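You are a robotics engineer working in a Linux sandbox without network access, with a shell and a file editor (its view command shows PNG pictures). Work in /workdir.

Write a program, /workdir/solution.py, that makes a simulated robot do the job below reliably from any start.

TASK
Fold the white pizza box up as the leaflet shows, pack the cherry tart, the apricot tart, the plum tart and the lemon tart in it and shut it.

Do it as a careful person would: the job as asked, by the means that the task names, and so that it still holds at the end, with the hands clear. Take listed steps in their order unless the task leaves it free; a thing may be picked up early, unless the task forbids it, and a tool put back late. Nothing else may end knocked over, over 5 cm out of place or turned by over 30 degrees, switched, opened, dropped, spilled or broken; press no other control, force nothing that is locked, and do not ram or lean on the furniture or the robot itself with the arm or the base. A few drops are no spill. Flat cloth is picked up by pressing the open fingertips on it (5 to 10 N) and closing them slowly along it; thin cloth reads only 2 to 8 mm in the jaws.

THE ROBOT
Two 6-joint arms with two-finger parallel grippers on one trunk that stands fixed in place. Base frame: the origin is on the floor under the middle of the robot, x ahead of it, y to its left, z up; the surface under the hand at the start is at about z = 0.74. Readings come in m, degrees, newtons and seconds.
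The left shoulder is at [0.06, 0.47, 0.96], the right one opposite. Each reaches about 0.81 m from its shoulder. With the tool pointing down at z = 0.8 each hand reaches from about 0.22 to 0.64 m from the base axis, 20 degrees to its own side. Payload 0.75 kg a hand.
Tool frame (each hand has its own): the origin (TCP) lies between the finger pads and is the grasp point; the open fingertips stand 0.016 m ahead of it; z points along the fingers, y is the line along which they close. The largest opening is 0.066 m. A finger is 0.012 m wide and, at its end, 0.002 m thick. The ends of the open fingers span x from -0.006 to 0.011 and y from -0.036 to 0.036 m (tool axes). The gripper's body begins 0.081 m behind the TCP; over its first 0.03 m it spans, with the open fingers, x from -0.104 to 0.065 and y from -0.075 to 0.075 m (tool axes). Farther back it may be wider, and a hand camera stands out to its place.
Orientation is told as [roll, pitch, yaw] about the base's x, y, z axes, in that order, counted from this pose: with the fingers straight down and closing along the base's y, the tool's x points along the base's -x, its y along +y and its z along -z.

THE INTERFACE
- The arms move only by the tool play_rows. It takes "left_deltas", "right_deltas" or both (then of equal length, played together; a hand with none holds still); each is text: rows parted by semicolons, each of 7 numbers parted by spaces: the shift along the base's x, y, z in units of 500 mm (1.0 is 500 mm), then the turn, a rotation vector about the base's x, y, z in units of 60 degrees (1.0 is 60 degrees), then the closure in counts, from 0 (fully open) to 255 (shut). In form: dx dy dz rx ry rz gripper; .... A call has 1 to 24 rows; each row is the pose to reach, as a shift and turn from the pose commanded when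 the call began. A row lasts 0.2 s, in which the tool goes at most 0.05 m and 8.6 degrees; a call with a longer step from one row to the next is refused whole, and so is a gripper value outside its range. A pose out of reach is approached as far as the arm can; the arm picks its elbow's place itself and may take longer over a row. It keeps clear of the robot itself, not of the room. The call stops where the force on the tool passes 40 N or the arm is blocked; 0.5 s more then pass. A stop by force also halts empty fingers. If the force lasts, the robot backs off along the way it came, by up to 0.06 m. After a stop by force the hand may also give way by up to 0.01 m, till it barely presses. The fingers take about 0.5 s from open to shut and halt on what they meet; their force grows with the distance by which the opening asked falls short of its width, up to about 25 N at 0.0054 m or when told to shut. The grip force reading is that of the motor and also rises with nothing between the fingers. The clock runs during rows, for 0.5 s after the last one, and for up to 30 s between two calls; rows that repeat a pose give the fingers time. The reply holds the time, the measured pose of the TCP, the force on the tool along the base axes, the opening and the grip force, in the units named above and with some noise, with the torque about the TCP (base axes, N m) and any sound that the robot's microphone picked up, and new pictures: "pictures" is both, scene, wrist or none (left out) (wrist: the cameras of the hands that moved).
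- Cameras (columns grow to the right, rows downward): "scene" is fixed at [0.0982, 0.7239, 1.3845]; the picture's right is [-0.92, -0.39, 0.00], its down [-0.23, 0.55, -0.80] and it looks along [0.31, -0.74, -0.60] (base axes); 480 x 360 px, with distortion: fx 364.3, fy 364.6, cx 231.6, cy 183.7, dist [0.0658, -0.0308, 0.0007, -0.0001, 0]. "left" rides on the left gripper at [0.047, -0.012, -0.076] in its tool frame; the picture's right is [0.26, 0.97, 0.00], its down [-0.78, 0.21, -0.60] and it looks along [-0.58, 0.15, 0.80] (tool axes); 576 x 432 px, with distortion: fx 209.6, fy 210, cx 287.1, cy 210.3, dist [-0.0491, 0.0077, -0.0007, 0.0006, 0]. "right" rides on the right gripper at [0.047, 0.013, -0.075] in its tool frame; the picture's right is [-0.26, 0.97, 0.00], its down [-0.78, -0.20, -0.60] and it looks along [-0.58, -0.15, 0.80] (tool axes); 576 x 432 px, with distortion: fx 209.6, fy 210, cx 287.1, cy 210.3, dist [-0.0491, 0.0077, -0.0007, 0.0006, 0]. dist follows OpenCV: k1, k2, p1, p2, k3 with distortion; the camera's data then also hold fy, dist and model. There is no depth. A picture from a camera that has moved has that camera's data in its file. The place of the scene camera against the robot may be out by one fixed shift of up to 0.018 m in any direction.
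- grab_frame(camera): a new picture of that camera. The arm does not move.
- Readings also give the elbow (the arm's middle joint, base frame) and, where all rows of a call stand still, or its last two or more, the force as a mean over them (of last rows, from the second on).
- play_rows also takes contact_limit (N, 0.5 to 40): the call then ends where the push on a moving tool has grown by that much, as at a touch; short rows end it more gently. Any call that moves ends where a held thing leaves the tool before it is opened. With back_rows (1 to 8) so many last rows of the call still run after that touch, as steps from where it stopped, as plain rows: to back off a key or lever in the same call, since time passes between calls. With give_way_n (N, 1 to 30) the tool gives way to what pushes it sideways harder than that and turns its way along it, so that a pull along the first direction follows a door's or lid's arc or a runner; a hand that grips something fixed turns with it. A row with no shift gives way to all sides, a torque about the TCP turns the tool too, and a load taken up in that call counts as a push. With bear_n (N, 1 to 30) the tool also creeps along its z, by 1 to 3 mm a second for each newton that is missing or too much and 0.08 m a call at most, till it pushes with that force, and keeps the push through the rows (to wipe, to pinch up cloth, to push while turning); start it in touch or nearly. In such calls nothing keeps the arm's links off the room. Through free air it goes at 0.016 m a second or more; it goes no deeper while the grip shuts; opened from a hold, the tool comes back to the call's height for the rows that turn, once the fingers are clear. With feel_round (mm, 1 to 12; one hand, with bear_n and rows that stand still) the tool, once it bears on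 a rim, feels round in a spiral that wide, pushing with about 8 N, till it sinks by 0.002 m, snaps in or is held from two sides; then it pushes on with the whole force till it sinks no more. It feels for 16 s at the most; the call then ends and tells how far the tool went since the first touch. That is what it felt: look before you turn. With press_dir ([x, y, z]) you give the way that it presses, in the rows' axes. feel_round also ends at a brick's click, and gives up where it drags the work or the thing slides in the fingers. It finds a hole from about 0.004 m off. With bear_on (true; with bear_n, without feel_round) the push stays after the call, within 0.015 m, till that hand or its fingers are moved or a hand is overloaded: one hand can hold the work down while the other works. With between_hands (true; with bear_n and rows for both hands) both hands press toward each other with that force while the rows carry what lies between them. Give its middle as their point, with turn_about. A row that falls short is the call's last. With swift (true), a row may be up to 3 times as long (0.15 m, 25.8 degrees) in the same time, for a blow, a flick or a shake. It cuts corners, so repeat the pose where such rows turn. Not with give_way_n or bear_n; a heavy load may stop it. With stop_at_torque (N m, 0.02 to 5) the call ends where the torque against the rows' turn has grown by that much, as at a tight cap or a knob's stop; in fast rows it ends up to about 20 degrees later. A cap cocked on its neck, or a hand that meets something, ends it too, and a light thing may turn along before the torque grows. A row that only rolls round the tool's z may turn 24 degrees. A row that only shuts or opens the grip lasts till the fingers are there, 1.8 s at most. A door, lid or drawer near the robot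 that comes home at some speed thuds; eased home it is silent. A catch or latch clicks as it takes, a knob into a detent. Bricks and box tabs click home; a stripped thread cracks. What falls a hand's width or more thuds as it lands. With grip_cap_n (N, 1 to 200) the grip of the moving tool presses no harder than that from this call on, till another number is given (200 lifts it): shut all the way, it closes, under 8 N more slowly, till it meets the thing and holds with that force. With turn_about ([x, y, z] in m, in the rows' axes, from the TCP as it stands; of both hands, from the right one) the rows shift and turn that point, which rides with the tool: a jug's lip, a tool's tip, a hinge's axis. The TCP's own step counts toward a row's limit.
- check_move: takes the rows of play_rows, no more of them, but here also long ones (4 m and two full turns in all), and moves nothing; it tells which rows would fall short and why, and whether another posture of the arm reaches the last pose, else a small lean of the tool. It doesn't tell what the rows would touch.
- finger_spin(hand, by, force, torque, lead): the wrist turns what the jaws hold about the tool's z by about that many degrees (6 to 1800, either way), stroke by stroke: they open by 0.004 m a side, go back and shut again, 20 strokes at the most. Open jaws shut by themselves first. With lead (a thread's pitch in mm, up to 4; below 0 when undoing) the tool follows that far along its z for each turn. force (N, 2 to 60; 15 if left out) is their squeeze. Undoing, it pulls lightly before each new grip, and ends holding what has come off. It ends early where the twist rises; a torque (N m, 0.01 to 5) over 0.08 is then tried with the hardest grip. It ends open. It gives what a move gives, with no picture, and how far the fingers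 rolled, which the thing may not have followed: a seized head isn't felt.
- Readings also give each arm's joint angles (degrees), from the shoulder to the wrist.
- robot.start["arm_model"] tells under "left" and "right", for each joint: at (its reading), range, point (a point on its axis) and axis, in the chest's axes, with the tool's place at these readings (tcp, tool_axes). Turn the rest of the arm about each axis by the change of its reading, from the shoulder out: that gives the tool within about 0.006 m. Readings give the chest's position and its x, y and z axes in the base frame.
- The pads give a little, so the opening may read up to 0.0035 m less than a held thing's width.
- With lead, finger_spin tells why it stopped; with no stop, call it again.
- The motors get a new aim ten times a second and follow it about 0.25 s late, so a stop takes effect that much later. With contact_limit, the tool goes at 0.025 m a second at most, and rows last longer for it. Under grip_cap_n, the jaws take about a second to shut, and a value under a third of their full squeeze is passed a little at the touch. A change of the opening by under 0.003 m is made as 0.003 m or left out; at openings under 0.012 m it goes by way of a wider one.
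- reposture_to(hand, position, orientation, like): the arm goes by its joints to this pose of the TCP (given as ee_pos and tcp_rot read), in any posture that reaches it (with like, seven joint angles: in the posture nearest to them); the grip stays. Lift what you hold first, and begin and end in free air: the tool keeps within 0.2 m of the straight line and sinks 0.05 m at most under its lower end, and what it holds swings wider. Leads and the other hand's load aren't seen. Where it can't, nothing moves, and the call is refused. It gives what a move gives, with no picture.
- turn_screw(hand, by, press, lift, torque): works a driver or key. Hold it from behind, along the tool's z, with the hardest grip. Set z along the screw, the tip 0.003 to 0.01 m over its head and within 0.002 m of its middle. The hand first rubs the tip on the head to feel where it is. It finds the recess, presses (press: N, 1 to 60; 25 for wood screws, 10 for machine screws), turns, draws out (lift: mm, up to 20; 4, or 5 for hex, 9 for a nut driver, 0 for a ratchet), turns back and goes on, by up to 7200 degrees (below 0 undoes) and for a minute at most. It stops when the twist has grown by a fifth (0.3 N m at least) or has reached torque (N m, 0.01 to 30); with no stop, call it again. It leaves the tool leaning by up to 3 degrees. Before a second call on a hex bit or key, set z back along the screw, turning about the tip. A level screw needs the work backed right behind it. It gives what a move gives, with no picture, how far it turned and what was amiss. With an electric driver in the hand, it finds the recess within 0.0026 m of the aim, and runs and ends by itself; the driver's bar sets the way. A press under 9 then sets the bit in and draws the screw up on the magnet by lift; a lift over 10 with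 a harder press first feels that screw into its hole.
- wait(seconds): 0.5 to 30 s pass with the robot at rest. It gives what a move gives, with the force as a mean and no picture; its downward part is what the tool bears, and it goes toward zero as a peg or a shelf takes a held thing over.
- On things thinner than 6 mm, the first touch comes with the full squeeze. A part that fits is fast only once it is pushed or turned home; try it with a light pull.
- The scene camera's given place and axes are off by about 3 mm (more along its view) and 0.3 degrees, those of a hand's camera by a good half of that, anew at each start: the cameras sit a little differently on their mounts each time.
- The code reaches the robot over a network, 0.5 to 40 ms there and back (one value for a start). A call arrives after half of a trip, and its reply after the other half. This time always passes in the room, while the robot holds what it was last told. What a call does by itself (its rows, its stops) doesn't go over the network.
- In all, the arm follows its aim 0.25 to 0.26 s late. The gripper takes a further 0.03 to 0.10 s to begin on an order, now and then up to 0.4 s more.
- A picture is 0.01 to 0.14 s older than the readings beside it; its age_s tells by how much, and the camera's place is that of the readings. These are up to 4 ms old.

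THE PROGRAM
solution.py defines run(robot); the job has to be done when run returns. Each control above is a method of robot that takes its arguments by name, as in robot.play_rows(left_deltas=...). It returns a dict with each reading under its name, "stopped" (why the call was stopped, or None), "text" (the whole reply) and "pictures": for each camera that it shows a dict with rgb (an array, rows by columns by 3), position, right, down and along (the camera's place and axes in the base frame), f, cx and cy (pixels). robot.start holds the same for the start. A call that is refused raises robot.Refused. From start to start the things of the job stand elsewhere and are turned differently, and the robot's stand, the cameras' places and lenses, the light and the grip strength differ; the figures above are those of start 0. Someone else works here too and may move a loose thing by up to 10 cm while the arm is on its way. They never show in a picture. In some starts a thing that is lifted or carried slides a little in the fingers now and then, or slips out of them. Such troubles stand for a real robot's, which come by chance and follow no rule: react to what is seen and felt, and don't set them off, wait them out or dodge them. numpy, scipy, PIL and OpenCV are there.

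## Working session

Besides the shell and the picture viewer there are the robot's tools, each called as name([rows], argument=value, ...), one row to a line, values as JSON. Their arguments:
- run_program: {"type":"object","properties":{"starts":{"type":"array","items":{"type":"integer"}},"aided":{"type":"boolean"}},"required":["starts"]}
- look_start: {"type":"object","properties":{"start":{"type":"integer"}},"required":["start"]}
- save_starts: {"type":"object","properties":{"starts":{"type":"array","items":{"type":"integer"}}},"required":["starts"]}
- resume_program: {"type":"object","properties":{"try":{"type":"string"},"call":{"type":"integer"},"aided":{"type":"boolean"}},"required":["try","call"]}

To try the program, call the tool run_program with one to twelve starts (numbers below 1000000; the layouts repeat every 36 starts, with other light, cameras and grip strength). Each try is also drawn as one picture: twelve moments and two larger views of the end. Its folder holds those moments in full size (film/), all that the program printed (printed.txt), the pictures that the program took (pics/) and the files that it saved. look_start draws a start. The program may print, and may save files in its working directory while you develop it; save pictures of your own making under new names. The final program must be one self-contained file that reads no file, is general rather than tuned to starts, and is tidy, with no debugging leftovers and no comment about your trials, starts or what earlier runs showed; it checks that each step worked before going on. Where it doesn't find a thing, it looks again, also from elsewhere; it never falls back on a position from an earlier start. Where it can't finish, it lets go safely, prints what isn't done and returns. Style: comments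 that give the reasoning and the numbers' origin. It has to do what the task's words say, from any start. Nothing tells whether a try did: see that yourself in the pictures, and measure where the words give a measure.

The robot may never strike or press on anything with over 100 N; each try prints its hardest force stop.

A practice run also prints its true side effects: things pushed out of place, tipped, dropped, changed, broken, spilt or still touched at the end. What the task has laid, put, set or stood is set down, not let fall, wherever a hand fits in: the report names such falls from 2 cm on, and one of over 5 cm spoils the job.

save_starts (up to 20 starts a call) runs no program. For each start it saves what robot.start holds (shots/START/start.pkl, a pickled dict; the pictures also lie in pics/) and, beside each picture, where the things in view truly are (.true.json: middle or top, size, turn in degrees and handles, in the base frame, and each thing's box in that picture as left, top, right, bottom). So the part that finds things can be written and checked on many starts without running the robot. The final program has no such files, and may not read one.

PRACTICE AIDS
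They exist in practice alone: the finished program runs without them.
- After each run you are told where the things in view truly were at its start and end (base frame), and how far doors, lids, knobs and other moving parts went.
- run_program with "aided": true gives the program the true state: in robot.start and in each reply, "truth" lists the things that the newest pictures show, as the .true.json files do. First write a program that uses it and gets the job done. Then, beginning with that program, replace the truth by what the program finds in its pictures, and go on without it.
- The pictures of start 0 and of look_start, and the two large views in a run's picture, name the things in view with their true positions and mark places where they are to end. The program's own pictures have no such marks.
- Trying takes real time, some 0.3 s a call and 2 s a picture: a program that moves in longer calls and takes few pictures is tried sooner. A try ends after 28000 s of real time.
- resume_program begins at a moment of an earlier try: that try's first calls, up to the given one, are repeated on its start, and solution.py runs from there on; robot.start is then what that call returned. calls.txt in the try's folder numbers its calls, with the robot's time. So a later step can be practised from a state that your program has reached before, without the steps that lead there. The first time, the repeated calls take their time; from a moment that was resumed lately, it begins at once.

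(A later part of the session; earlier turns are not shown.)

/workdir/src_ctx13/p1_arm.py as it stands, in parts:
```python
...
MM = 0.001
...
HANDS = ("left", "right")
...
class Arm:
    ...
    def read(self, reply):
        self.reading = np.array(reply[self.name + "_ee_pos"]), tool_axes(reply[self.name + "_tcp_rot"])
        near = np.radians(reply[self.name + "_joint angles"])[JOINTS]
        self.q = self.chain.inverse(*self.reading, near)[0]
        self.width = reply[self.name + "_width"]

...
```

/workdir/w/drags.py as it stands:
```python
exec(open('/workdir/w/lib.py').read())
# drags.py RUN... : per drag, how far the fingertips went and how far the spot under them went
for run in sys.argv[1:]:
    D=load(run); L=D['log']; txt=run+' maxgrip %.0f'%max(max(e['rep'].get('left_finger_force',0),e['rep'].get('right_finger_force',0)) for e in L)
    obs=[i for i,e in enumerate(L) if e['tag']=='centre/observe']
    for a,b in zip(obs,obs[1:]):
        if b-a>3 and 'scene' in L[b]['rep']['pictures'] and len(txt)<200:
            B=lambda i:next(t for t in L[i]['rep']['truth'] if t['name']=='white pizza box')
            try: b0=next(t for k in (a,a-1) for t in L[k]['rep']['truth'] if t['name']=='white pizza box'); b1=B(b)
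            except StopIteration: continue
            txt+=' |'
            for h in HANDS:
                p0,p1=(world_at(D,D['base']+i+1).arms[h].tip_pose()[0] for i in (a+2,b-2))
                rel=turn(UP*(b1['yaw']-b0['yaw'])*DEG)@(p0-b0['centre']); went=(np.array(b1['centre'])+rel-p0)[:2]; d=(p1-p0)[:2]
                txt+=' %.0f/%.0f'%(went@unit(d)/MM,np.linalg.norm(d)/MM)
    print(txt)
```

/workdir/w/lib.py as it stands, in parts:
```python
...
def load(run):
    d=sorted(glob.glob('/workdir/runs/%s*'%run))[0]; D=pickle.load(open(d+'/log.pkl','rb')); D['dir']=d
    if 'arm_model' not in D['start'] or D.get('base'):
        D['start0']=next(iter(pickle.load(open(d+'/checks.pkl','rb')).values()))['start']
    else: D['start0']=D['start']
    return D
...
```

```bash
cd /workdir && cat w/bites.py; cat w/tips.py; python3 w/drags.py 110_start17 110_start15 110_start4 110_start29 110_start0 110_start3 110_start23 110_start27
```

```text
exec(open('/workdir/w/lib.py').read())
import re as _re
# bites.py RUN... : the widths through each bite, and what it left
for run in sys.argv[1:]:
    D=load(run); L=D['log']; out=open(D['dir']+'/out.txt').read().split('\n')
    M={}
    for l in out:
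        m=_re.match(r'(\d+) +measure/observe.* box (\S+) (\S+) \S+ err \S+ \S+ \S+ (.*)play',l)
        if m: M[int(m[1])]=(int(m[2]),int(m[3]),m[4])
    i=0
    while i<len(L):
        if L[i]['tag']=='bite/seat':
            j=i
            while j<len(L) and L[j]['tag'] in('bite/seat','set_to/bite'): j+=1
            h='left' if 'left_deltas' in L[i]['args'] else 'right'; n=D['base']+i+1
            a=M[max(k for k in M if k<n)]; b=M[min([k for k in M if k>n] or [max(M)])]
            W=world_at(D,n+3); arm=W.arms[h]; p,R=arm.tip_pose(); z=sorted(W.local(p+s*R[:,1]*arm.width/2)[2]-L[i+3]['state']['level'][h] for s in (-1,1))
            print(run,n,h[0],'z %.1f %.1f'%tuple(z),'w',' '.join('%.1f'%(e['rep'][h+'_width']/MM) for e in L[i+2:j][:7]),'| f',' '.join('%.0f'%e['rep'][h+'_finger_force'] for e in L[i+2:j][:6]),'| slid %d %d'%(b[0]-a[0],b[1]-a[1]),b[2].split()[-1:] )
            i=j
        i+=1
exec(open('/workdir/w/lib.py').read())
# tips.py RUN hand a-b ... : fingertips in the box frame as believed
D=load(sys.argv[1]); hs=[h for h in HANDS if h[0] in sys.argv[2]]
for a in sys.argv[3:]:
    lo,_,hi=a.partition('-')
    for n in range(int(lo),int(hi or lo)+1):
        if n-D['base']>len(D['log']): break
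        e=D['log'][n-D['base']-1]
        if 'left_ee_pos' not in e['rep']: continue
        W=world_at(D,n); txt=''
        for h in hs:
            if len(hs)>1 and h+'_deltas' not in e['args'] and e['args'].get('hand')!=h: continue
            arm=W.arms[h]; p,R=arm.tip_pose(); B=W.box_axes(); g=arm.tip_pose(e['state']['goal'][h])[0]
            f=lambda v:'(%6.1f %6.1f %5.1f)'%tuple(v)
            txt+=' %s %s %s w%.1f z%s F%s miss%s L%.1f'%(h[0],f(W.local(p-R[:,1]*arm.width/2)),f(W.local(p+R[:,1]*arm.width/2)),arm.width/MM,np.round(np.degrees(np.arcsin((B.T@R[:,2])[:2]))).astype(int),np.round(B.T@e['rep'][h+'_wrist_force']).astype(int),np.round(B.T@(p-g)/MM,1),e['state']['level'][h])
        print(n,e['tag'].split('/')[-1],txt,(e['rep'].get('stopped') or '')[:30])
110_start17 maxgrip 27 | 25/23 48/51 | 6/8 17/19 | 23/27 19/24 | 21/29 22/29 | 4/7 4/6 | 3/9 11/32 | 4/8 4/21 | 1/5 3/15 | -0/3 1/13 | -1/2 2/11 | -2/3 2/11
110_start15 maxgrip 34 | 187/194 195/210 | 5/6 5/15 | 22/27 22/30 | 3/6 4/6 | 55/73 57/71 | 15/34 10/11 | 48/66 47/59
110_start4 maxgrip 34 | 97/99 132/145 | 9/8 9/14 | 6/9 6/8 | 61/73 64/67 | 12/22 9/9
110_start29 maxgrip 28 | 159/167 36/40 | 10/11 15/13 | 64/76 63/67 | 15/25 9/10 | 16/21 15/16
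110_start0 maxgrip 26 | 178/189 146/158 | 12/11 12/16 | 6/6 14/14 | 58/73 57/66
110_start3 maxgrip 34 | 96/99 112/125 | 7/9 11/13 | 64/75 66/71 | 16/28 10/10 | 25/31 29/32
110_start23 maxgrip 23 | 106/124 28/32 | 19/22 4/5 | 24/28 15/17 | 67/77 66/69 | 16/28 10/11 | 19/31 12/12
110_start27 maxgrip 34 | 12/14 12/13 | 10/13 10/10 | 66/78 64/68 | 12/30 9/10 | 23/30 18/18
```

```bash
cd /workdir && python3 w/bites.py 110_start15 110_start17 | cut -c5-150 | awk 'NR<=8 || (NR>=12 && NR<=34)'; python3 w/tips.py 110_start17 r 244-252
```

```text
start15 111 r z 0.1 2.3 w 46.4 46.4 46.0 45.7 45.4 0.0 0.0 | f 2 1 8 12 16 11 | slid 7 -1 ['side+=6.7~1(6.3)']
start15 127 r z 1.0 2.9 w 46.6 46.5 46.2 45.1 45.0 43.9 43.9 | f 3 2 9 13 17 16 | slid -5 1 ['side+=25.3~1(25.9)']
start15 143 r z 1.2 3.0 w 42.6 42.6 32.9 | f 1 0 9 | slid 0 0 ['side+=28.6~1(29.2)']
start15 155 r z 1.0 2.6 w 42.1 42.0 31.3 | f 2 1 8 | slid 0 1 ['side+=28.8~1(29.2)']
start15 167 r z 0.8 2.6 w 42.3 42.1 33.4 | f 2 2 9 | slid 1 0 ['side+=28.8~1(29.2)']
start15 179 r z 0.8 2.6 w 42.8 42.4 32.1 | f 3 2 10 | slid -1 1 ['side+=29.6~1(29.2)']
start15 191 r z 1.1 2.7 w 42.1 41.8 30.4 | f 2 2 8 | slid -1 0 ['side+=29.5~1(29.2)']
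start15 203 r z 1.1 2.7 w 41.8 41.7 30.6 | f 2 2 9 | slid -1 0 ['side+=29.4~1(29.2)']
start15 252 r z 0.9 2.7 w 41.5 41.4 31.0 | f 1 0 8 | slid -1 0 ['side+=30.5~1(29.2)']
start15 303 r z 0.4 2.4 w 46.4 46.2 45.9 45.6 45.3 22.9 0.0 | f 1 1 9 12 15 0 | slid 3 1 ['side-=5.9~1(5.4)']
start15 319 r z 0.4 2.5 w 46.4 46.4 45.9 45.7 45.4 44.5 44.1 | f 1 0 8 12 15 13 | slid 3 2 ['side-=26.3~1(26.6)']
start15 335 r z 1.0 2.7 w 42.4 42.6 33.6 | f 0 1 9 | slid 3 1 ['side-=27.1~1(27.1)']
start15 347 r z 1.1 2.7 w 42.4 42.4 29.5 | f 0 0 9 | slid 7 1 ['side-=26.4~1(27.5)']
start15 359 r z 0.9 2.8 w 42.0 41.8 30.7 | f 0 0 9 | slid 4 2 ['side-=26.3~1(27.5)']
start15 371 r z 1.0 2.7 w 42.8 42.8 29.3 | f 0 0 8 | slid 4 1 ['side-=26.5~1(27.5)']
start15 423 r z 1.0 2.9 w 42.3 42.1 31.0 | f 0 0 9 | slid 4 3 ['side-=26.6~1(27.5)']
start15 435 r z 1.0 2.9 w 41.8 42.0 34.0 | f 0 0 9 | slid 2 1 ['side-=26.5~1(27.0)']
start15 447 r z 1.1 2.9 w 41.8 42.0 39.4 37.9 37.6 36.7 28.8 | f 0 1 9 10 10 11 | slid 1 1 ['side-=47.0~0(48.3)']
start15 539 r z 0.5 2.7 w 46.4 46.4 46.0 45.6 44.9 43.3 43.0 | f 3 3 9 12 14 16 | slid -1 1 ['inner=9.9~1(12.7)']
start15 555 r z 1.1 3.1 w 45.7 45.6 45.1 47.1 | f 1 1 10 0 | slid 0 1 ['inner=9.8~1(13.6)']
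start15 570 r z 0.4 2.4 w 45.7 45.7 45.1 42.4 41.5 40.9 36.7 | f 0 0 10 13 13 14 | slid 1 0 ['inner=22.7~1(24.7)']
start15 655 l z 0.5 2.7 w 38.5 38.7 38.2 37.9 37.6 0.0 | f 1 1 10 12 16 22 | slid 0 0 ['wing+=6.0~1(5.2)']
start15 670 l z 0.5 2.4 w 39.0 38.9 38.5 38.2 37.6 37.0 37.0 | f 4 3 9 12 15 16 | slid -5 0 ['wing+=25.1~1(26.5)']
start15 686 l z 0.7 2.4 w 35.8 35.8 33.8 31.3 31.0 30.4 29.0 | f 0 0 9 10 10 11 | slid -3 0 ['wing+=43.2~1(43.1)']
start15 741 l z 0.7 2.7 w 39.4 39.4 39.3 38.9 37.4 37.2 36.0 | f 4 3 9 11 15 15 | slid 5 -3 ['wing-=23.1~1(23.3)']
start15 757 l z 0.7 2.7 w 36.4 36.3 35.7 34.9 34.5 33.1 31.6 | f 0 0 9 10 10 11 | slid 1 -1 ['wing-=38.6~1(38.7)']
start15 812 l z 0.7 2.7 w 38.5 38.5 38.4 37.9 37.6 37.2 36.2 | f 3 3 9 11 16 14 | slid 1 -5 ['be+=78.8~2(74.7)']
start15 828 l z 0.6 2.5 w 36.0 35.8 34.7 33.6 32.1 30.4 12.9 | f 3 3 10 9 8 11 | slid -4 -6 ['be+=78.8~2(74.6)']
start17 101 r z -0.1 1.9 w 47.5 47.1 46.7 45.6 45.2 0.0 0.0 | f 3 3 9 13 16 21 | slid 2 0 ['side+=3.7~1(3.6)']
start17 117 r z -0.2 1.9 w 46.4 46.0 45.6 45.2 45.2 44.5 43.7 | f 1 1 10 13 16 15 | slid -2 2 ['side+=25.4~1(25.8)']
start17 133 r z 0.0 1.9 w 42.9 42.9 31.5 | f 2 1 9 | slid -2 2 ['side+=27.4~1(27.6)']
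244 seat  r ( -78.8  -69.2  16.1) (-138.7  -69.2  13.4) w60.0 z[3 0] F[ 0 -2  1] miss[3.6 0.8 0.2] L0.7 
245 seat  r ( -81.7  -71.4   3.7) (-141.6  -70.8   0.8) w60.0 z[3 0] F[ 1 -2  5] miss[ 0.7 -1.1 -0.3] L0.7 
246 seat  r ( -90.2  -70.1   3.6) (-132.3  -69.9   1.5) w42.2 z[3 0] F[1 0 6] miss[ 1.1  0.  -0.2] L0.9 
247 bite  r ( -90.2  -70.0   3.2) (-132.0  -69.8   1.0) w41.8 z[3 0] F[-4 -6 17] miss[-0.1  0.1 -0.7] L0.9 
248 bite  r ( -93.1  -70.1   3.2) (-118.9  -70.1   1.8) w25.8 z[3 0] F[ 3 -3 14] miss[ 5.  -0.1 -0.3] L0.9 
249 withdraw  r ( -69.8  -65.0   8.0) (-135.8  -64.7   3.7) w66.1 z[4 1] F[ 4  6 -3] miss[ 3.2  5.3 -0.8] L0.9 
250 withdraw  r ( -74.1  -66.8  53.1) (-140.1  -67.0  49.1) w66.1 z[3 1] F[ 2  4 -3] miss[ 1.4  3.3 -0.5] L0.9 
251 rise  r ( -73.7  -65.6 110.5) (-139.6  -65.8 106.3) w66.1 z[4 1] F[-2 -3 -4] miss[ 0.5  1.2 -2.5] L0.9 
252 measure  r (  25.0  -67.0  81.5) ( -41.1  -67.3  81.3) w66.1 z[0 0] F[-6 -5 -3] miss[-1.6  2.9  0.5] L0.9 
```

```bash
cd /workdir && cat > w/b2.py <<'EOF'
exec(open('/workdir/w/lib.py').read())
# b2.py RUN... : per bite: hand, widths after each stage, greatest force read
for run in sys.argv[1:]:
    D=load(run); L=D['log']; i=0; txt=run+':'
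    while i<len(L):
        if L[i]['tag']=='bite/seat':
            j=i
            while j<len(L) and L[j]['tag'] in('bite/seat','set_to/bite'): j+=1
            h='left' if 'left_deltas' in L[i]['args'] else 'right'
            w=[e['rep'][h+'_width']/MM for e in L[i+3:j][:6]]; F=[np.linalg.norm(e['rep'][h+'_wrist_force']) for e in L[i+3:j][:6]]
            k=next((k for k,x in enumerate(w) if x<0.45*w[0]),None); st=any('force' in str(e['rep'].get('stopped')) for e in L[i:j])
            txt+=' %s%d[%s F%d]'%(h[0],w[0],'STOP' if st else 'ok' if k is None and len(w)>4 else 'early' if k is None else 'slip%d'%k,max(F))
            i=j
        i+=1
    print(txt[:420])
EOF
python3 w/b2.py 110_start0 110_start3 110_start4 110_start15 110_start17 110_start23 110_start27 110_start29 106_start11 106_start25 105_start1 103 102 101
```

```text
110_start0: r47[slip4 F21] r46[ok F26] r43[early F25] r46[ok F22] r43[ok F21] r45[ok F30]
110_start3: r45[slip5 F27] r44[ok F25] r46[ok F21] r44[ok F23] r46[ok F26] l38[slip5 F26] l36[ok F22] l39[ok F22] l36[ok F23] l39[ok F24] l36[ok F26]
110_start4: r46[slip4 F30] r46[ok F24] r41[ok F21] r46[ok F21] r44[ok F20] r46[STOP F26] r46[ok F26] r45[ok F29] l39[ok F29] l35[ok F21] l39[ok F24] l37[ok F24] l38[ok F25] l35[ok F25]
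110_start15: r46[slip4 F26] r46[ok F25] r42[early F22] r42[early F22] r42[early F22] r42[early F21] r41[early F25] r41[early F22] r41[early F20] r41[early F21] r41[early F22] r41[early F25] r46[slip5 F22] r46[ok F24] r42[early F19] r42[early F22] r41[early F20] r42[early F21] r42[early F22] r42[early F18] r42[ok F22] r46[ok F22] r45[STOP F23] r45[ok F32] l38[slip4 F27] l38[ok F26] l35[ok F20] l39[ok F20] l36[ok F24] 
110_start17: r47[slip4 F27] r46[ok F28] r42[early F21] r43[early F20] r42[early F22] r47[slip5 F18] r46[ok F20] r41[early F18] r41[early F22] r42[early F20] r41[early F19] r41[early F17] r41[early F18] r41[early F21] r41[early F21] r42[early F15] r42[early F18] r41[early F19] r41[early F17] r41[early F17] r41[early F21] r42[early F23] r41[early F22] r42[early F19] r41[early F18] r42[early F20] r41[early F19] r41[earl
110_start23: r47[slip5 F27] r46[ok F33] r42[ok F22] r45[slip2 F15] r45[slip3 F19] r46[slip4 F19] r48[ok F24] r44[ok F25] r46[ok F24] l39[slip5 F26] l37[ok F23] l38[ok F23] l38[ok F23] l40[ok F25] l36[ok F25]
110_start27: r47[ok F23] r44[ok F29] r47[ok F17] r44[ok F24] r46[STOP F21] r46[ok F22] r46[ok F21] l38[ok F28] l37[ok F23] l39[ok F23] l36[ok F23] l38[ok F23] l36[ok F25]
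110_start29: r46[slip2 F27] r46[ok F28] r44[ok F21] r46[ok F20] r44[ok F22] r46[ok F22] r46[ok F26] l39[ok F33] l37[ok F26] l38[ok F22] l36[ok F29] l39[ok F29] l34[ok F24]
106_start11: r46[ok F24] r43[ok F23] r46[ok F22] r43[ok F21] r46[ok F21] r47[ok F18] l38[ok F21] l36[ok F23] l38[slip2 F18] l38[ok F20] l36[ok F19] l38[ok F21] l35[ok F23]
106_start25: r45[slip4 F24] r45[ok F25] r43[ok F21] r46[slip2 F16] r46[slip4 F20] r44[ok F21] r47[ok F19] l38[slip3 F21] l38[ok F23] l35[ok F22] l38[slip4 F22] l39[ok F21] l35[ok F21] l38[ok F26] l35[ok F20]
105_start1: r46[slip4 F20] r48[ok F27] r43[ok F20] r45[early F13] r47[ok F23] r44[ok F21] r46[ok F26] l38[ok F22] l36[ok F22] l38[ok F24] l35[ok F21] l37[ok F20] l36[ok F26]
103: r46[ok F29] r43[ok F22] r45[slip4 F20] r46[ok F17] r42[ok F18] r47[ok F19] l38[ok F23] l37[ok F23] l38[ok F20] l36[ok F22] l39[ok F21] l36[ok F23]
102: r46[slip4 F23] r46[ok F26] r43[ok F20] r45[slip4 F20] r46[ok F21] r42[early F21] r42[early F21] r41[ok F20] r46[ok F25] l38[slip3 F24] l38[slip4 F21] l37[ok F20] l35[ok F18] l38[ok F18] l36[ok F22] l39[ok F22] l35[ok F23]
101: l46[ok F21] l44[ok F23] l47[ok F24] l44[ok F19] l46[ok F28] l45[ok F21] r38[slip4 F21] r36[ok F22] r39[ok F21] r37[ok F20] r38[ok F19] r35[ok F20]
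```

```bash
cd /workdir && cat > w/st.py <<'EOF'
exec(open('/workdir/w/lib.py').read())
# st.py RUN n... : the calls up to a stop
D=load(sys.argv[1]); L=D['log']
for n in map(int,sys.argv[2:]):
    for k in range(n-2,n+1):
        e=L[k-D['base']-1]; r=e['rep']
        if 'left_ee_pos' in r: print(k,e['tag'][-14:],'rows',len(e['args'].get('left_deltas',e['args'].get('right_deltas','')).split(';')),*['%s %s q%s F%s'%(h[0],np.round(r[h+'_ee_pos'],3),np.round(np.delete(r[h+'_joint angles'],2)).astype(int),np.round(r[h+'_wrist_force']).astype(int)) for h in HANDS if h+'_deltas' in e['args']])
EOF
python3 w/st.py 110_start15 38 61; python3 w/st.py 110_start4 367 266; python3 w/st.py 110_start29 578; python3 w/st.py 110_start27 248;  python3 w/st.py 110_start15 560; grep -n "^5[6-7][0-9] \|STEP 11" runs/110_start29/out.txt | cut -c1-150
```

```text
36 module>/centre rows 5 l [0.43 0.32 0.77] q[ 22  25 120   1  21   1] F[ 3  0 -2] r [ 0.48 -0.01  0.76] q[48 56 58 -3 47 -2] F[ -9 -10  -2]
37 module>/centre rows 5 l [0.43 0.32 0.76] q[ 22  26 121   1  19   0] F[-8  4 18] r [ 0.48 -0.01  0.76] q[48 57 58 -3 47 -2] F[-6 -7 13]
38 module>/centre rows 24 l [0.43 0.31 0.76] q[ 23  26 120   0  20   1] F[ 2 -3  0] r [ 0.47 -0.03  0.76] q[48 54 64 -3 44 -2] F[-12 -15   2]
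59 module>/centre rows 5 l [0.43 0.31 0.77] q[ 24  25 119   0  22   1] F[-4  2 -1] r [ 0.47 -0.03  0.76] q[48 54 64 -3 44 -2] F[-2 -2  0]
60 module>/centre rows 5 l [0.43 0.31 0.76] q[ 24  26 120   0  20   1] F[-10   4  19] r [ 0.47 -0.03  0.76] q[48 54 64 -3 44 -2] F[-1 -2 14]
61 module>/centre rows 24 l [0.43 0.3  0.76] q[ 25  27 118  -1  21   3] F[ 3 -2  0] r [ 0.47 -0.04  0.76] q[47 51 70 -3 41 -3] F[ -9 -11   2]
365 module>/centre rows 5 l [0.44 0.17 0.77] q[39 35 99 -3 34 -7] F[-1  0 -1] r [ 0.41 -0.07  0.78] q[48 40 88  3 35 -2] F[-8 -9 -2]
366 module>/centre rows 5 l [0.44 0.18 0.76] q[39 36 99 -3 32 -8] F[-7  6 22] r [ 0.41 -0.07  0.76] q[48 41 88  3 34 -2] F[ -9 -11  17]
367 module>/centre rows 20 l [0.43 0.18 0.76] q[ 39  35 102  -3  31  -5] F[-5  5  4] r [ 0.41 -0.07  0.76] q[48 42 88  3 35 -3] F[-2 -2 -1]
264 set_to/bite rows 4 r [ 0.4  -0.21  0.76] q[ 35  33 105   7  39  37] F[-7 -4 20]
265 set_to/bite rows 5 r [ 0.4  -0.21  0.76] q[39 36 97 -4 52 48] F[-11 -15  19]
266 set_to/bite rows 5 r [ 0.4  -0.21  0.76] q[41 38 94 -7 57 51] F[10 10 -3]
576 module>/centre rows 5 l [0.43 0.15 0.77] q[ 41  34 100   1  29  -3] F[-9  7 -1] r [ 0.41 -0.09  0.77] q[48 39 91 -2 34 -3] F[-8 -8 -1]
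577 module>/centre rows 5 l [0.43 0.15 0.76] q[ 40  36 100   1  28  -3] F[-3  1 22] r [ 0.41 -0.09  0.76] q[47 40 91 -2 34 -3] F[ 0  0 20]
578 module>/centre rows 21 l [0.42 0.17 0.76] q[ 40  34 104   2  27  -3] F[-8  6  0] r [ 0.41 -0.08  0.76] q[48 41 90 -3 35 -3] F[-1 -2  0]
246 set_to/bite rows 5 r [ 0.4  -0.22  0.76] q[ 36  33 105   2  41  36] F[-2 -2 22]
247 set_to/bite rows 4 r [ 0.4  -0.22  0.76] q[ 36  33 105   2  41  36] F[-2 -3 21]
248 set_to/bite rows 5 r [ 0.4  -0.22  0.76] q[39 36 98 -7 52 46] F[5 4 0]
558 set_to/bite rows 5 r [ 0.4  -0.23  0.76] q[ 35  33 105   0  43  36] F[-11  -6  20]
559 set_to/bite rows 4 r [ 0.4  -0.23  0.76] q[ 35  33 105   0  43  36] F[-9 -5 19]
560 set_to/bite rows 5 r [ 0.4  -0.23  0.76] q[ 39  36  97 -10  54  46] F[7 2 7]
69:569   measure/observe ll q0.98 box 416 -61 -3.4 err -3.3 1.6 0.6 flap=43.7~1(40.9) be+=81.1~2(76.1) play 0.16
70:== STEP 11 setting the back ears square call 570 t972 real 938 level 0.9 2.0 
71:575   centre/observe lr q0.98 box 414 -60 -3.7 err -5.4 2.9 0.3 be+=81.1~2(?76.1) play 0.17
72:578 STOPPED ['<module>', 'centre'] stopped in row 11 (right hand): the force on the tool passed its limit at 40 N (the readings are from after th
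```

```bash
cd /workdir && awk '$1>=825 && $1<=860' runs/110_start15/out.txt | cut -c1-190 | head -14; python3 w/tips.py 110_start15 l 830-840 | cut -c1-130
```

```text
827   measure/observe ll q0.98 box 416 -52 -4.2 err 5.5 1.1 -0.2 flap=23.9~1(24.2) be+=78.8~2(74.7) play 0.15
843   measure/observe ll q0.53 box 415 -58 -4.2 err 12.0 42.2 0.8 flap=47.9~14(59.6) be+=78.8~2(74.6) play 0.17
843   measure/observe ll q0.53 box 415 -58 -4.3 err 11.7 41.7 0.7 flap=47.9~14(59.6) be+=78.8~2(74.6) play 0.18
843   measure/observe ll q0.52 box 414 -58 -4.3 err 11.5 42.1 0.7 flap=47.9~14(59.6) be+=78.8~2(74.6) play 0.17
843   measure/observe ll q0.53 box 415 -59 -4.3 err 11.9 41.5 0.7 flap=47.9~14(59.6) be+=78.8~2(74.6) play 0.19
843   measure/observe ll q0.55 box 417 -59 -3.9 err 14.0 41.4 1.1 flap=47.9~14(59.6) be+=78.8~2(74.6) play 0.18
843   measure/observe ll q0.53 box 412 -58 -4.7 err 9.4 42.2 0.3 flap=47.9~14(59.6) be+=78.8~2(74.6) play 0.17
854   <module>/find_box_again slr q0.79 box 409 -75 -4.9 err 6.3 25.2 0.1 flap=47.9~14(59.6) be+=78.7~2(?74.6) play 0.12
854   <module>/find_box_again slr q0.98 box 407 -98 -5.0 err 4.1 2.5 0.0 flap=62.5~1(59.6) be+=78.7~2(?74.6) play 0.14
859   centre/observe lr q0.95 box 407 -98 -5.1 err 4.2 2.3 -0.1 be+=78.7~2(?74.6) play 0.28
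830 seat  l (  -1.4  325.9   3.4) (  -1.5  361.9   1.4) w36.0 z[ 0 -3] F[-6  0  4] miss[-1.4 -1.2  0.1] L0.4 
831 bite  l (  -1.2  326.3   2.9) (  -1.2  362.0   1.0) w35.8 z[ 0 -3] F[-3  2 21] miss[-1.2  0.5 -0.3] L0.4 
832 bite  l (  -1.1  326.2   3.1) (  -1.2  360.9   1.2) w34.7 z[ 0 -3] F[-1  1 18] miss[-1.2 -0.1 -0.1] L0.4 
833 bite  l (  -1.7  326.1   3.4) (  -1.8  359.3   8.5) w33.6 z[0 9] F[-4  5 19] miss[-1.7 -0.7 -0. ] L0.4 
834 bite  l (  -1.8  326.3   3.4) (  -1.9  356.9  13.1) w32.1 z[ 0 18] F[-4  6 20] miss[-1.8 -0.5 -0.1] L0.4 
835 bite  l (  -1.8  327.5   3.6) (  -1.9  354.3  17.8) w30.4 z[ 0 28] F[-8  7 20] miss[-1.8  0.5 -0.1] L0.4 
836 bite  l (  -1.9  326.4   3.2) (  -1.8  334.5  13.2) w12.9 z[ 0 51] F[-6  4  6] miss[-1.9 -5.1 -7. ] L0.4 
837 withdraw  l (  -2.3  309.1   4.7) (  -1.2  350.9  55.3) w65.7 z[ 0 50] F[-3  2 -2] miss[ 0.1 -0.4 -1.7] L0.4 
838 withdraw  l (  -3.7  274.6  32.2) (  -2.5  316.1  83.1) w65.7 z[ 0 51] F[ 8 -8 -4] miss[-1.  -0.2 -2.5] L0.4 
839 rise  l (  -3.6  274.6  83.9) (  -2.1  316.4 134.6) w65.7 z[ 1 51] F[ 8 -7 -2] miss[ 0.3  0.2 -1.2] L0.4 
840 measure  l (   1.6  208.7  82.0) (   1.6  274.4  81.7) w65.7 z[0 0] F[-2  1 -2] miss[ 1.6 -0.8  1.4] L0.4 
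```

```bash
cd /workdir && sed -n '/^class World/,/def search/p' src/p3_see.py
```

```text
class World:
    def __init__(self, start):
        self.x = np.zeros(SIZE)
        self.x[PLACE.start + 2] = TABLE + CARD / 2
        self.P = np.diag(np.r_[ARM_SPREAD, ARM_SPREAD, [10 * MM] * 3, [0.3 * DEG] * 3, 0.02, 0.02, 0.3 * MM,
                               0.05 * DEG, 0.05 * DEG, 3 * DEG, [0.2 * DEG] * len(NAMES)] ** 2)
        self.arms = {hand: Arm(hand, start, self.x[ARM_STATE[hand]]) for hand in HANDS}
        self.locked = False             # whether the front wall's tabs are in their slots

    # ---- the box as now believed

    @property
    def sense(self):
        """1 with the lid to the robot's left. With -1 the box's frame is mirrored, so that
        its x still points away from the robot and the hands merely swap their parts."""
        return 1 if np.cos(self.x[YAW]) > 0 else -1

    def box_axes(self):
        return turn(UP * self.x[YAW]) * [self.sense, 1, 1]

    def at(self, x, y, z=0.0):
        """Base-frame point for millimetres in the box's frame, z counted from the table."""
        return np.r_[self.x[PLACE][:2], TABLE] + self.towards(x, y, z) * MM

    def towards(self, x, y, z=0.0):
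        return self.box_axes() @ np.array([x, y, z], float)

    def local(self, point):
        return self.box_axes().T @ (point - self.at(0, 0)) / MM

    def angle(self, name):
        return self.x[FOLDS][NAMES.index(name)] / DEG

    def doubt(self, name):
        k = FOLDS.start + NAMES.index(name)
        return np.sqrt(self.P[k, k]) / DEG

    def frames(self, **angles):
        folds = self.x[FOLDS].copy()
        for name, angle in angles.items():
            folds[NAMES.index(name)] = angle * DEG
        return panel_frames(turn(np.r_[self.x[TILT][:2], 0]) @ self.box_axes(), self.x[PLACE], folds)

    def corners(self):
        """The corners of each panel as it now stands."""
        return [np.c_[PANELS[name][3], np.zeros(len(PANELS[name][3]))] @ R.T + t for name, (R, t) in self.frames().items()]

    def top(self):
        """Height of the box's highest corner over the table (mm)."""
        return (np.vstack(self.corners())[:, 2].max() - TABLE) / MM

    def reset(self, k, value, spread):
        self.x[k] = value
        self.P[k, :] = self.P[:, k] = 0
        self.P[k, k] = spread ** 2

    def expect(self, name, angle, spread):
        self.reset(FOLDS.start + NAMES.index(name), angle * DEG, spread * DEG)

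    def lock(self):
        self.locked = True
        for name, angle in LOCKED_FOLDS.items():
            self.expect(name, angle, 0.3)

    def forget_play(self, arm):
        for k in np.arange(SIZE)[ARM_STATE[arm.name]][PLAY]:
            self.reset(k, 0, JOINT_PLAY)

    def loosen(self, shift, x=0, y=0):
        """Allow for the box having slid by (x, y), give or take shift (mm), for its raised folds
        having crept, and for the joints' play."""
        self.x[PLACE] += self.towards(x, y) * MM
        spread = np.zeros(SIZE)
        spread[PLACE][:2], spread[YAW] = shift * MM, shift / 3 * DEG
        spread[FOLDS] = [DEG * (self.angle(name) > 3 and self.doubt(name) < 3 and not (self.locked and name in LOCKED_FOLDS))
                         for name in NAMES]
        for state in ARM_STATE.values():
            spread[state][PLAY] = JOINT_PLAY / 3
        self.P += np.diag(spread ** 2)

    # ---- cameras

    def view(self, name, picture):
        view = View(picture, self.arms.get(name))
        self.aim(view)
        solids = list(SHELF)
        for hand, arm in self.arms.items():
            ahead, behind = arm_solids(arm)
            solids += ahead if hand == name else ahead + behind
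        view.hide(solids)
        return view

    def aim(self, view):
        """Set the view's true pose; return how its shift and turn follow the state."""
        by_state = np.zeros((6, SIZE))
        if view.arm is None:
            view.eye, view.axes = view.told[0] + self.x[SCENE][:3], turn(self.x[SCENE][3:]) @ view.told[1]
            by_state[:, SCENE] = np.eye(6)
            return by_state
        arm, e = view.arm, view.arm.errors
        p, R, axes, points = arm.true_pose(view.q)
        view.eye, view.axes = p + R @ (view.mount[0] + e[EYE_SHIFT]), R @ turn(e[EYE_TURN]) @ view.mount[1]
        J = by_state[:, ARM_STATE[arm.name]]
        J[:, ZERO] = J[:, PLAY] = np.vstack([np.cross(axes, view.eye - points).T, axes.T])
        J[:, FLEX] = J[:, ZERO] * levers(p, R, axes, points)
        J[:3, FOOT_SHIFT], J[:3, EYE_SHIFT], J[3:, EYE_TURN] = np.eye(3), R, R
        J[:, FOOT_TURN] = np.vstack([-skew(view.eye - points[0]), np.eye(3)])
        return by_state

    # ---- measuring

    def marks_in(self, view, frames, chosen):
        """Those of the chosen marks that this view should show, and what each should look like."""
        if self.angle("top") + self.angle("inner") > 170:
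            chosen = chosen & ~MARK_IN_HEM
        panel, kind = MARK_PANEL[chosen], MARK_KIND[chosen]
        Rs, ts = (np.array([frames[name][i] for name in NAMES]) for i in (0, 1))
        R = Rs[panel]
        points = np.einsum("nij,nj->ni", R, MARK_POINT[chosen]) + ts[panel]
        out, face = np.einsum("nij,nj->ni", R, MARK_OUT[chosen]), R[:, :, 2]
        _, seen, normal, slope, stretch = view.across(points, np.cross(face, out))
        scale = np.linalg.norm(slope, axis=1) + 1e-9
        facing = (slope * out).sum(1) / scale
        normal, slope = (v * np.where(facing < 0, -1, 1)[:, None] for v in (normal, slope))
        back = view.eye - points
        thick = (slope * face).sum(1) * CARD            # pixels that the cut covers
        band = (kind == FLUTED) & ((back * out).sum(1) > 0) & (np.abs(thick) > 2.5)
        # a band is seen even edge-on, so its line of sight is tried a little clear of the card
        seen &= (band | (np.abs(facing) > 0.08)) & (
            first_hit(frames, view.eye, points + out * MM * band[:, None])[1] > np.linalg.norm(back, axis=1) - 4 * MM)
        # white card ends at the face that lies farther out in the picture; at a brown cut, at the nearer face
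        nearer = points + face * (np.sign((back * face).sum(1)) * CARD / 2)[:, None]
        rim = points + face * (np.sign(thick) * CARD / 2)[:, None]
        beyond = slope / scale[:, None] ** 2
        behind = first_hit(frames, view.eye, rim + 1.5 * beyond)[0]
        level = (behind >= 0) & (np.abs((Rs[behind, :, 2] * face).sum(1)) > 0.97)
        line = (kind == SLOT) | (kind == HINGE) & level
        clear = (behind < 0) & (first_hit(frames, view.eye, rim + 5 * beyond)[0] < 0) & ~line & ~band
        step = (behind >= 0) & ~level & ~line & ~band
        near_face = line | step & (kind == HINGE) | (kind == FLUTED)
        points = np.where(band[:, None], points, np.where(near_face[:, None], nearer, rim))
        # beyond x = 0.63 the white leaflet or the wall may lie behind an edge, so that it needn't show
        ground = view.eye[:2] - back[:, :2] * ((view.eye[2] - TABLE) / np.maximum(back[:, 2], 1e-6))[:, None]
        dark = (ground[:, 0] < 0.63) & (np.abs(ground[:, 1]) < 0.6)
        marks = dict(panel=panel, points=points, pixels=view.project(points)[0], normal=normal, slope=slope,
                     clear=clear, band=band, slot=kind == SLOT, line=line, sure=clear | band | (kind == SLOT),
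                     due=clear & dark | band | (kind == SLOT),
                     weight=np.minimum(1.0, stretch * 5.5 * MM / 7))    # crowded marks repeat one another
        return {key: value[seen & (clear | band | line | step)] for key, value in marks.items()}

    def strengths(self, view, marks, half):
        """How much each place across the marks looks as it should; 1 is the least that counts."""
        steps, shade, warmth, usable = view.profiles(marks["pixels"], marks["normal"], half + 4)
        fall = -2 * gaussian_filter1d(shade, 1.5, axis=1, order=1)
        dip, ridge = (gaussian_filter1d(v - v.mean(1, keepdims=True), 5, axis=1, order=2, truncate=5) * 25
                      for v in (shade, -warmth))
        clear, band, slot, line = (marks[key][:, None] for key in ("clear", "band", "slot", "line"))
        # card is over twice as bright as the table; folds and creases differ by a few per cent
        strength = np.select([clear, band, slot, line], [fall / 0.06, ridge / 0.012, dip / 0.05, dip / 0.008],
                             np.abs(fall) / 0.012)
        strength[~marks["sure"][:, None] & (gaussian_filter1d(np.abs(fall), 4, axis=1) > 0.07)] = 0
        return steps[8:-8], strength[:, 8:-8] * usable[:, 8:-8], usable[:, 8:-8]

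    def jacobian(self, view, frames, marks):
        """Change of each mark's place across its line with the state."""
        points, slope = marks["points"], marks["slope"]
        H = -np.hstack([slope, np.cross(points - view.eye, slope)]) @ self.aim(view)
        H[:, PLACE], H[:, TILT] = slope, np.cross(points - self.x[PLACE], slope)
        for k, name in enumerate(NAMES[1:], 1):
            (R, t), (_, point, axis, _) = frames[name], PANELS[name]
            lever = np.cross(points - R @ point - t, slope) @ (R @ axis) * self.sense
            H[:, FOLDS.start + k] = MOVED_BY[marks["panel"], k] * lever
        return H

    def vague(self):
        return np.sqrt(np.diag(self.P)[FOLDS]) > VAGUE * DEG

    def update(self, views):
        """Fit the state to the views. Returns the share of the card's outline found in place."""
        start, inverse = self.x.copy(), np.linalg.inv(self.P)
        chosen = ~MOVED_BY[MARK_PANEL][:, self.vague()].any(1)
        # the search band starts as wide as the doubt and narrows to the sharpness of an edge
        for narrow in (1, 0.8, 0.6, 0.45, 0.3, 0.2, 0.12, 0.06, 0, 0):
            frames, information, pull, tally = self.frames(), inverse.copy(), inverse @ (start - self.x), np.zeros(2)
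            for view in views:
                self.aim(view)
                marks = self.marks_in(view, frames, chosen)
                if not len(marks["panel"]):
                    continue
                H = self.jacobian(view, frames, marks)
                wide = 1.2 + narrow * np.minimum(np.sqrt(((H @ self.P) * H).sum(1)), 16)
                steps, strength, usable = self.strengths(view, marks, np.ceil(2.5 * wide.max()))
                near = np.exp(-0.5 * (steps / (1.5 * wide[:, None])) ** 2) * (np.abs(steps) < 2.5 * wide[:, None])
                offset, ok = peak(steps, np.sqrt(np.maximum(strength, 0)) * (strength > 1) * near, strength)
                ok &= marks["sure"] | (wide < 4)        # faint lines are mistaken from afar
                noise = np.where(marks["sure"], 1.0, 2.5) * np.maximum(1, wide / 2)
                weight = ok * marks["weight"] / noise ** 2 / (1 + (offset / wide) ** 2) ** 2
                information += (H * weight[:, None]).T @ H
                pull += H.T @ (weight * offset)
                counted = marks["due"] * usable[:, len(steps) // 2] * marks["weight"]
                tally += (counted * ok * (np.abs(offset) < 2)).sum(), counted.sum()
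            self.x += np.linalg.solve(information, pull)
        self.P = np.linalg.inv(information)
        for view in views:
            self.aim(view)
        return tally[0] / max(tally[1], 10)

    def agreement(self, views, frames, chosen):
        """Chosen marks that are found near their place, less half of those that are missing."""
        total = 0.0
        for view in views:
            marks = self.marks_in(view, frames, chosen)
            if len(marks["panel"]):
                _, strength, usable = self.strengths(view, marks, 3)
                found = np.clip(strength.max(1) - 0.5, 0, 1)
                total += (marks["weight"] * usable.all(1) * np.select([marks["due"], marks["sure"]], [1.5 * found - 0.5, found], 0.2 * found - 0.1)).sum()
        return total

    def scan(self, views, name):
        """The angle at which a vague fold best agrees with the views; None if none does."""
        k = NAMES.index(name)
        others = self.vague() & (np.arange(len(NAMES)) != k)
        chosen = MOVED_BY[MARK_PANEL, k] & ~MOVED_BY[MARK_PANEL][:, others].any(1)
        middle, doubt = self.angle(name), self.doubt(name)
        angles = np.arange(max(-3, middle - 2 * doubt), min(110, middle + 2 * doubt), 2.0)
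        scores = np.array([self.agreement(views, self.frames(**{name: angle}), chosen) for angle in angles])
        scores = gaussian_filter1d(scores, 0.7)
        return angles[scores.argmax()] if scores.max() > 1.5 else None

    def fit(self, views):
        """Like update, but vague folds are looked for first, with the box fitted without them."""
        names = [name for name, vague in zip(NAMES, self.vague()) if vague]
        if names:
            before = self.x.copy(), self.P.copy()
            self.update(views)
            found = {}
            for name in names:
                angle = self.scan(views, name)
                if angle is not None:
                    found[name] = angle
                    self.expect(name, angle, 4)
            self.x[:], self.P = before
            for name, angle in found.items():
                self.expect(name, angle, 4)
        return self.update(views)

    # ---- finding the box afresh

    def likeness(self, view, card):
        """For each cell of PLAN: how well the card's outline would fit with the box shifted there."""
        half = 150
        shape = np.zeros((2 * half + 1,) * 2, np.uint8)
        for corners in self.corners():
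            rays = corners - view.eye
            shadow = view.eye + rays * ((TABLE - view.eye[2]) / np.minimum(rays[:, 2], -0.02))[:, None]
            cells = (shadow - self.x[PLACE])[:, 1::-1] / CELL + half
            cv2.fillConvexPoly(shape, np.round(np.clip(cells, -5000, 5000)).astype(np.int32), 1)
        around = cv2.dilate(shape, np.ones((17, 17), np.uint8)) - shape
        template = shape / max(shape.sum(), 1) - around / max(around.sum(), 1)
        return cv2.filter2D(card, -1, template.astype(np.float32), borderType=cv2.BORDER_CONSTANT)

    def search(self, views, turns, reach, blur):
```

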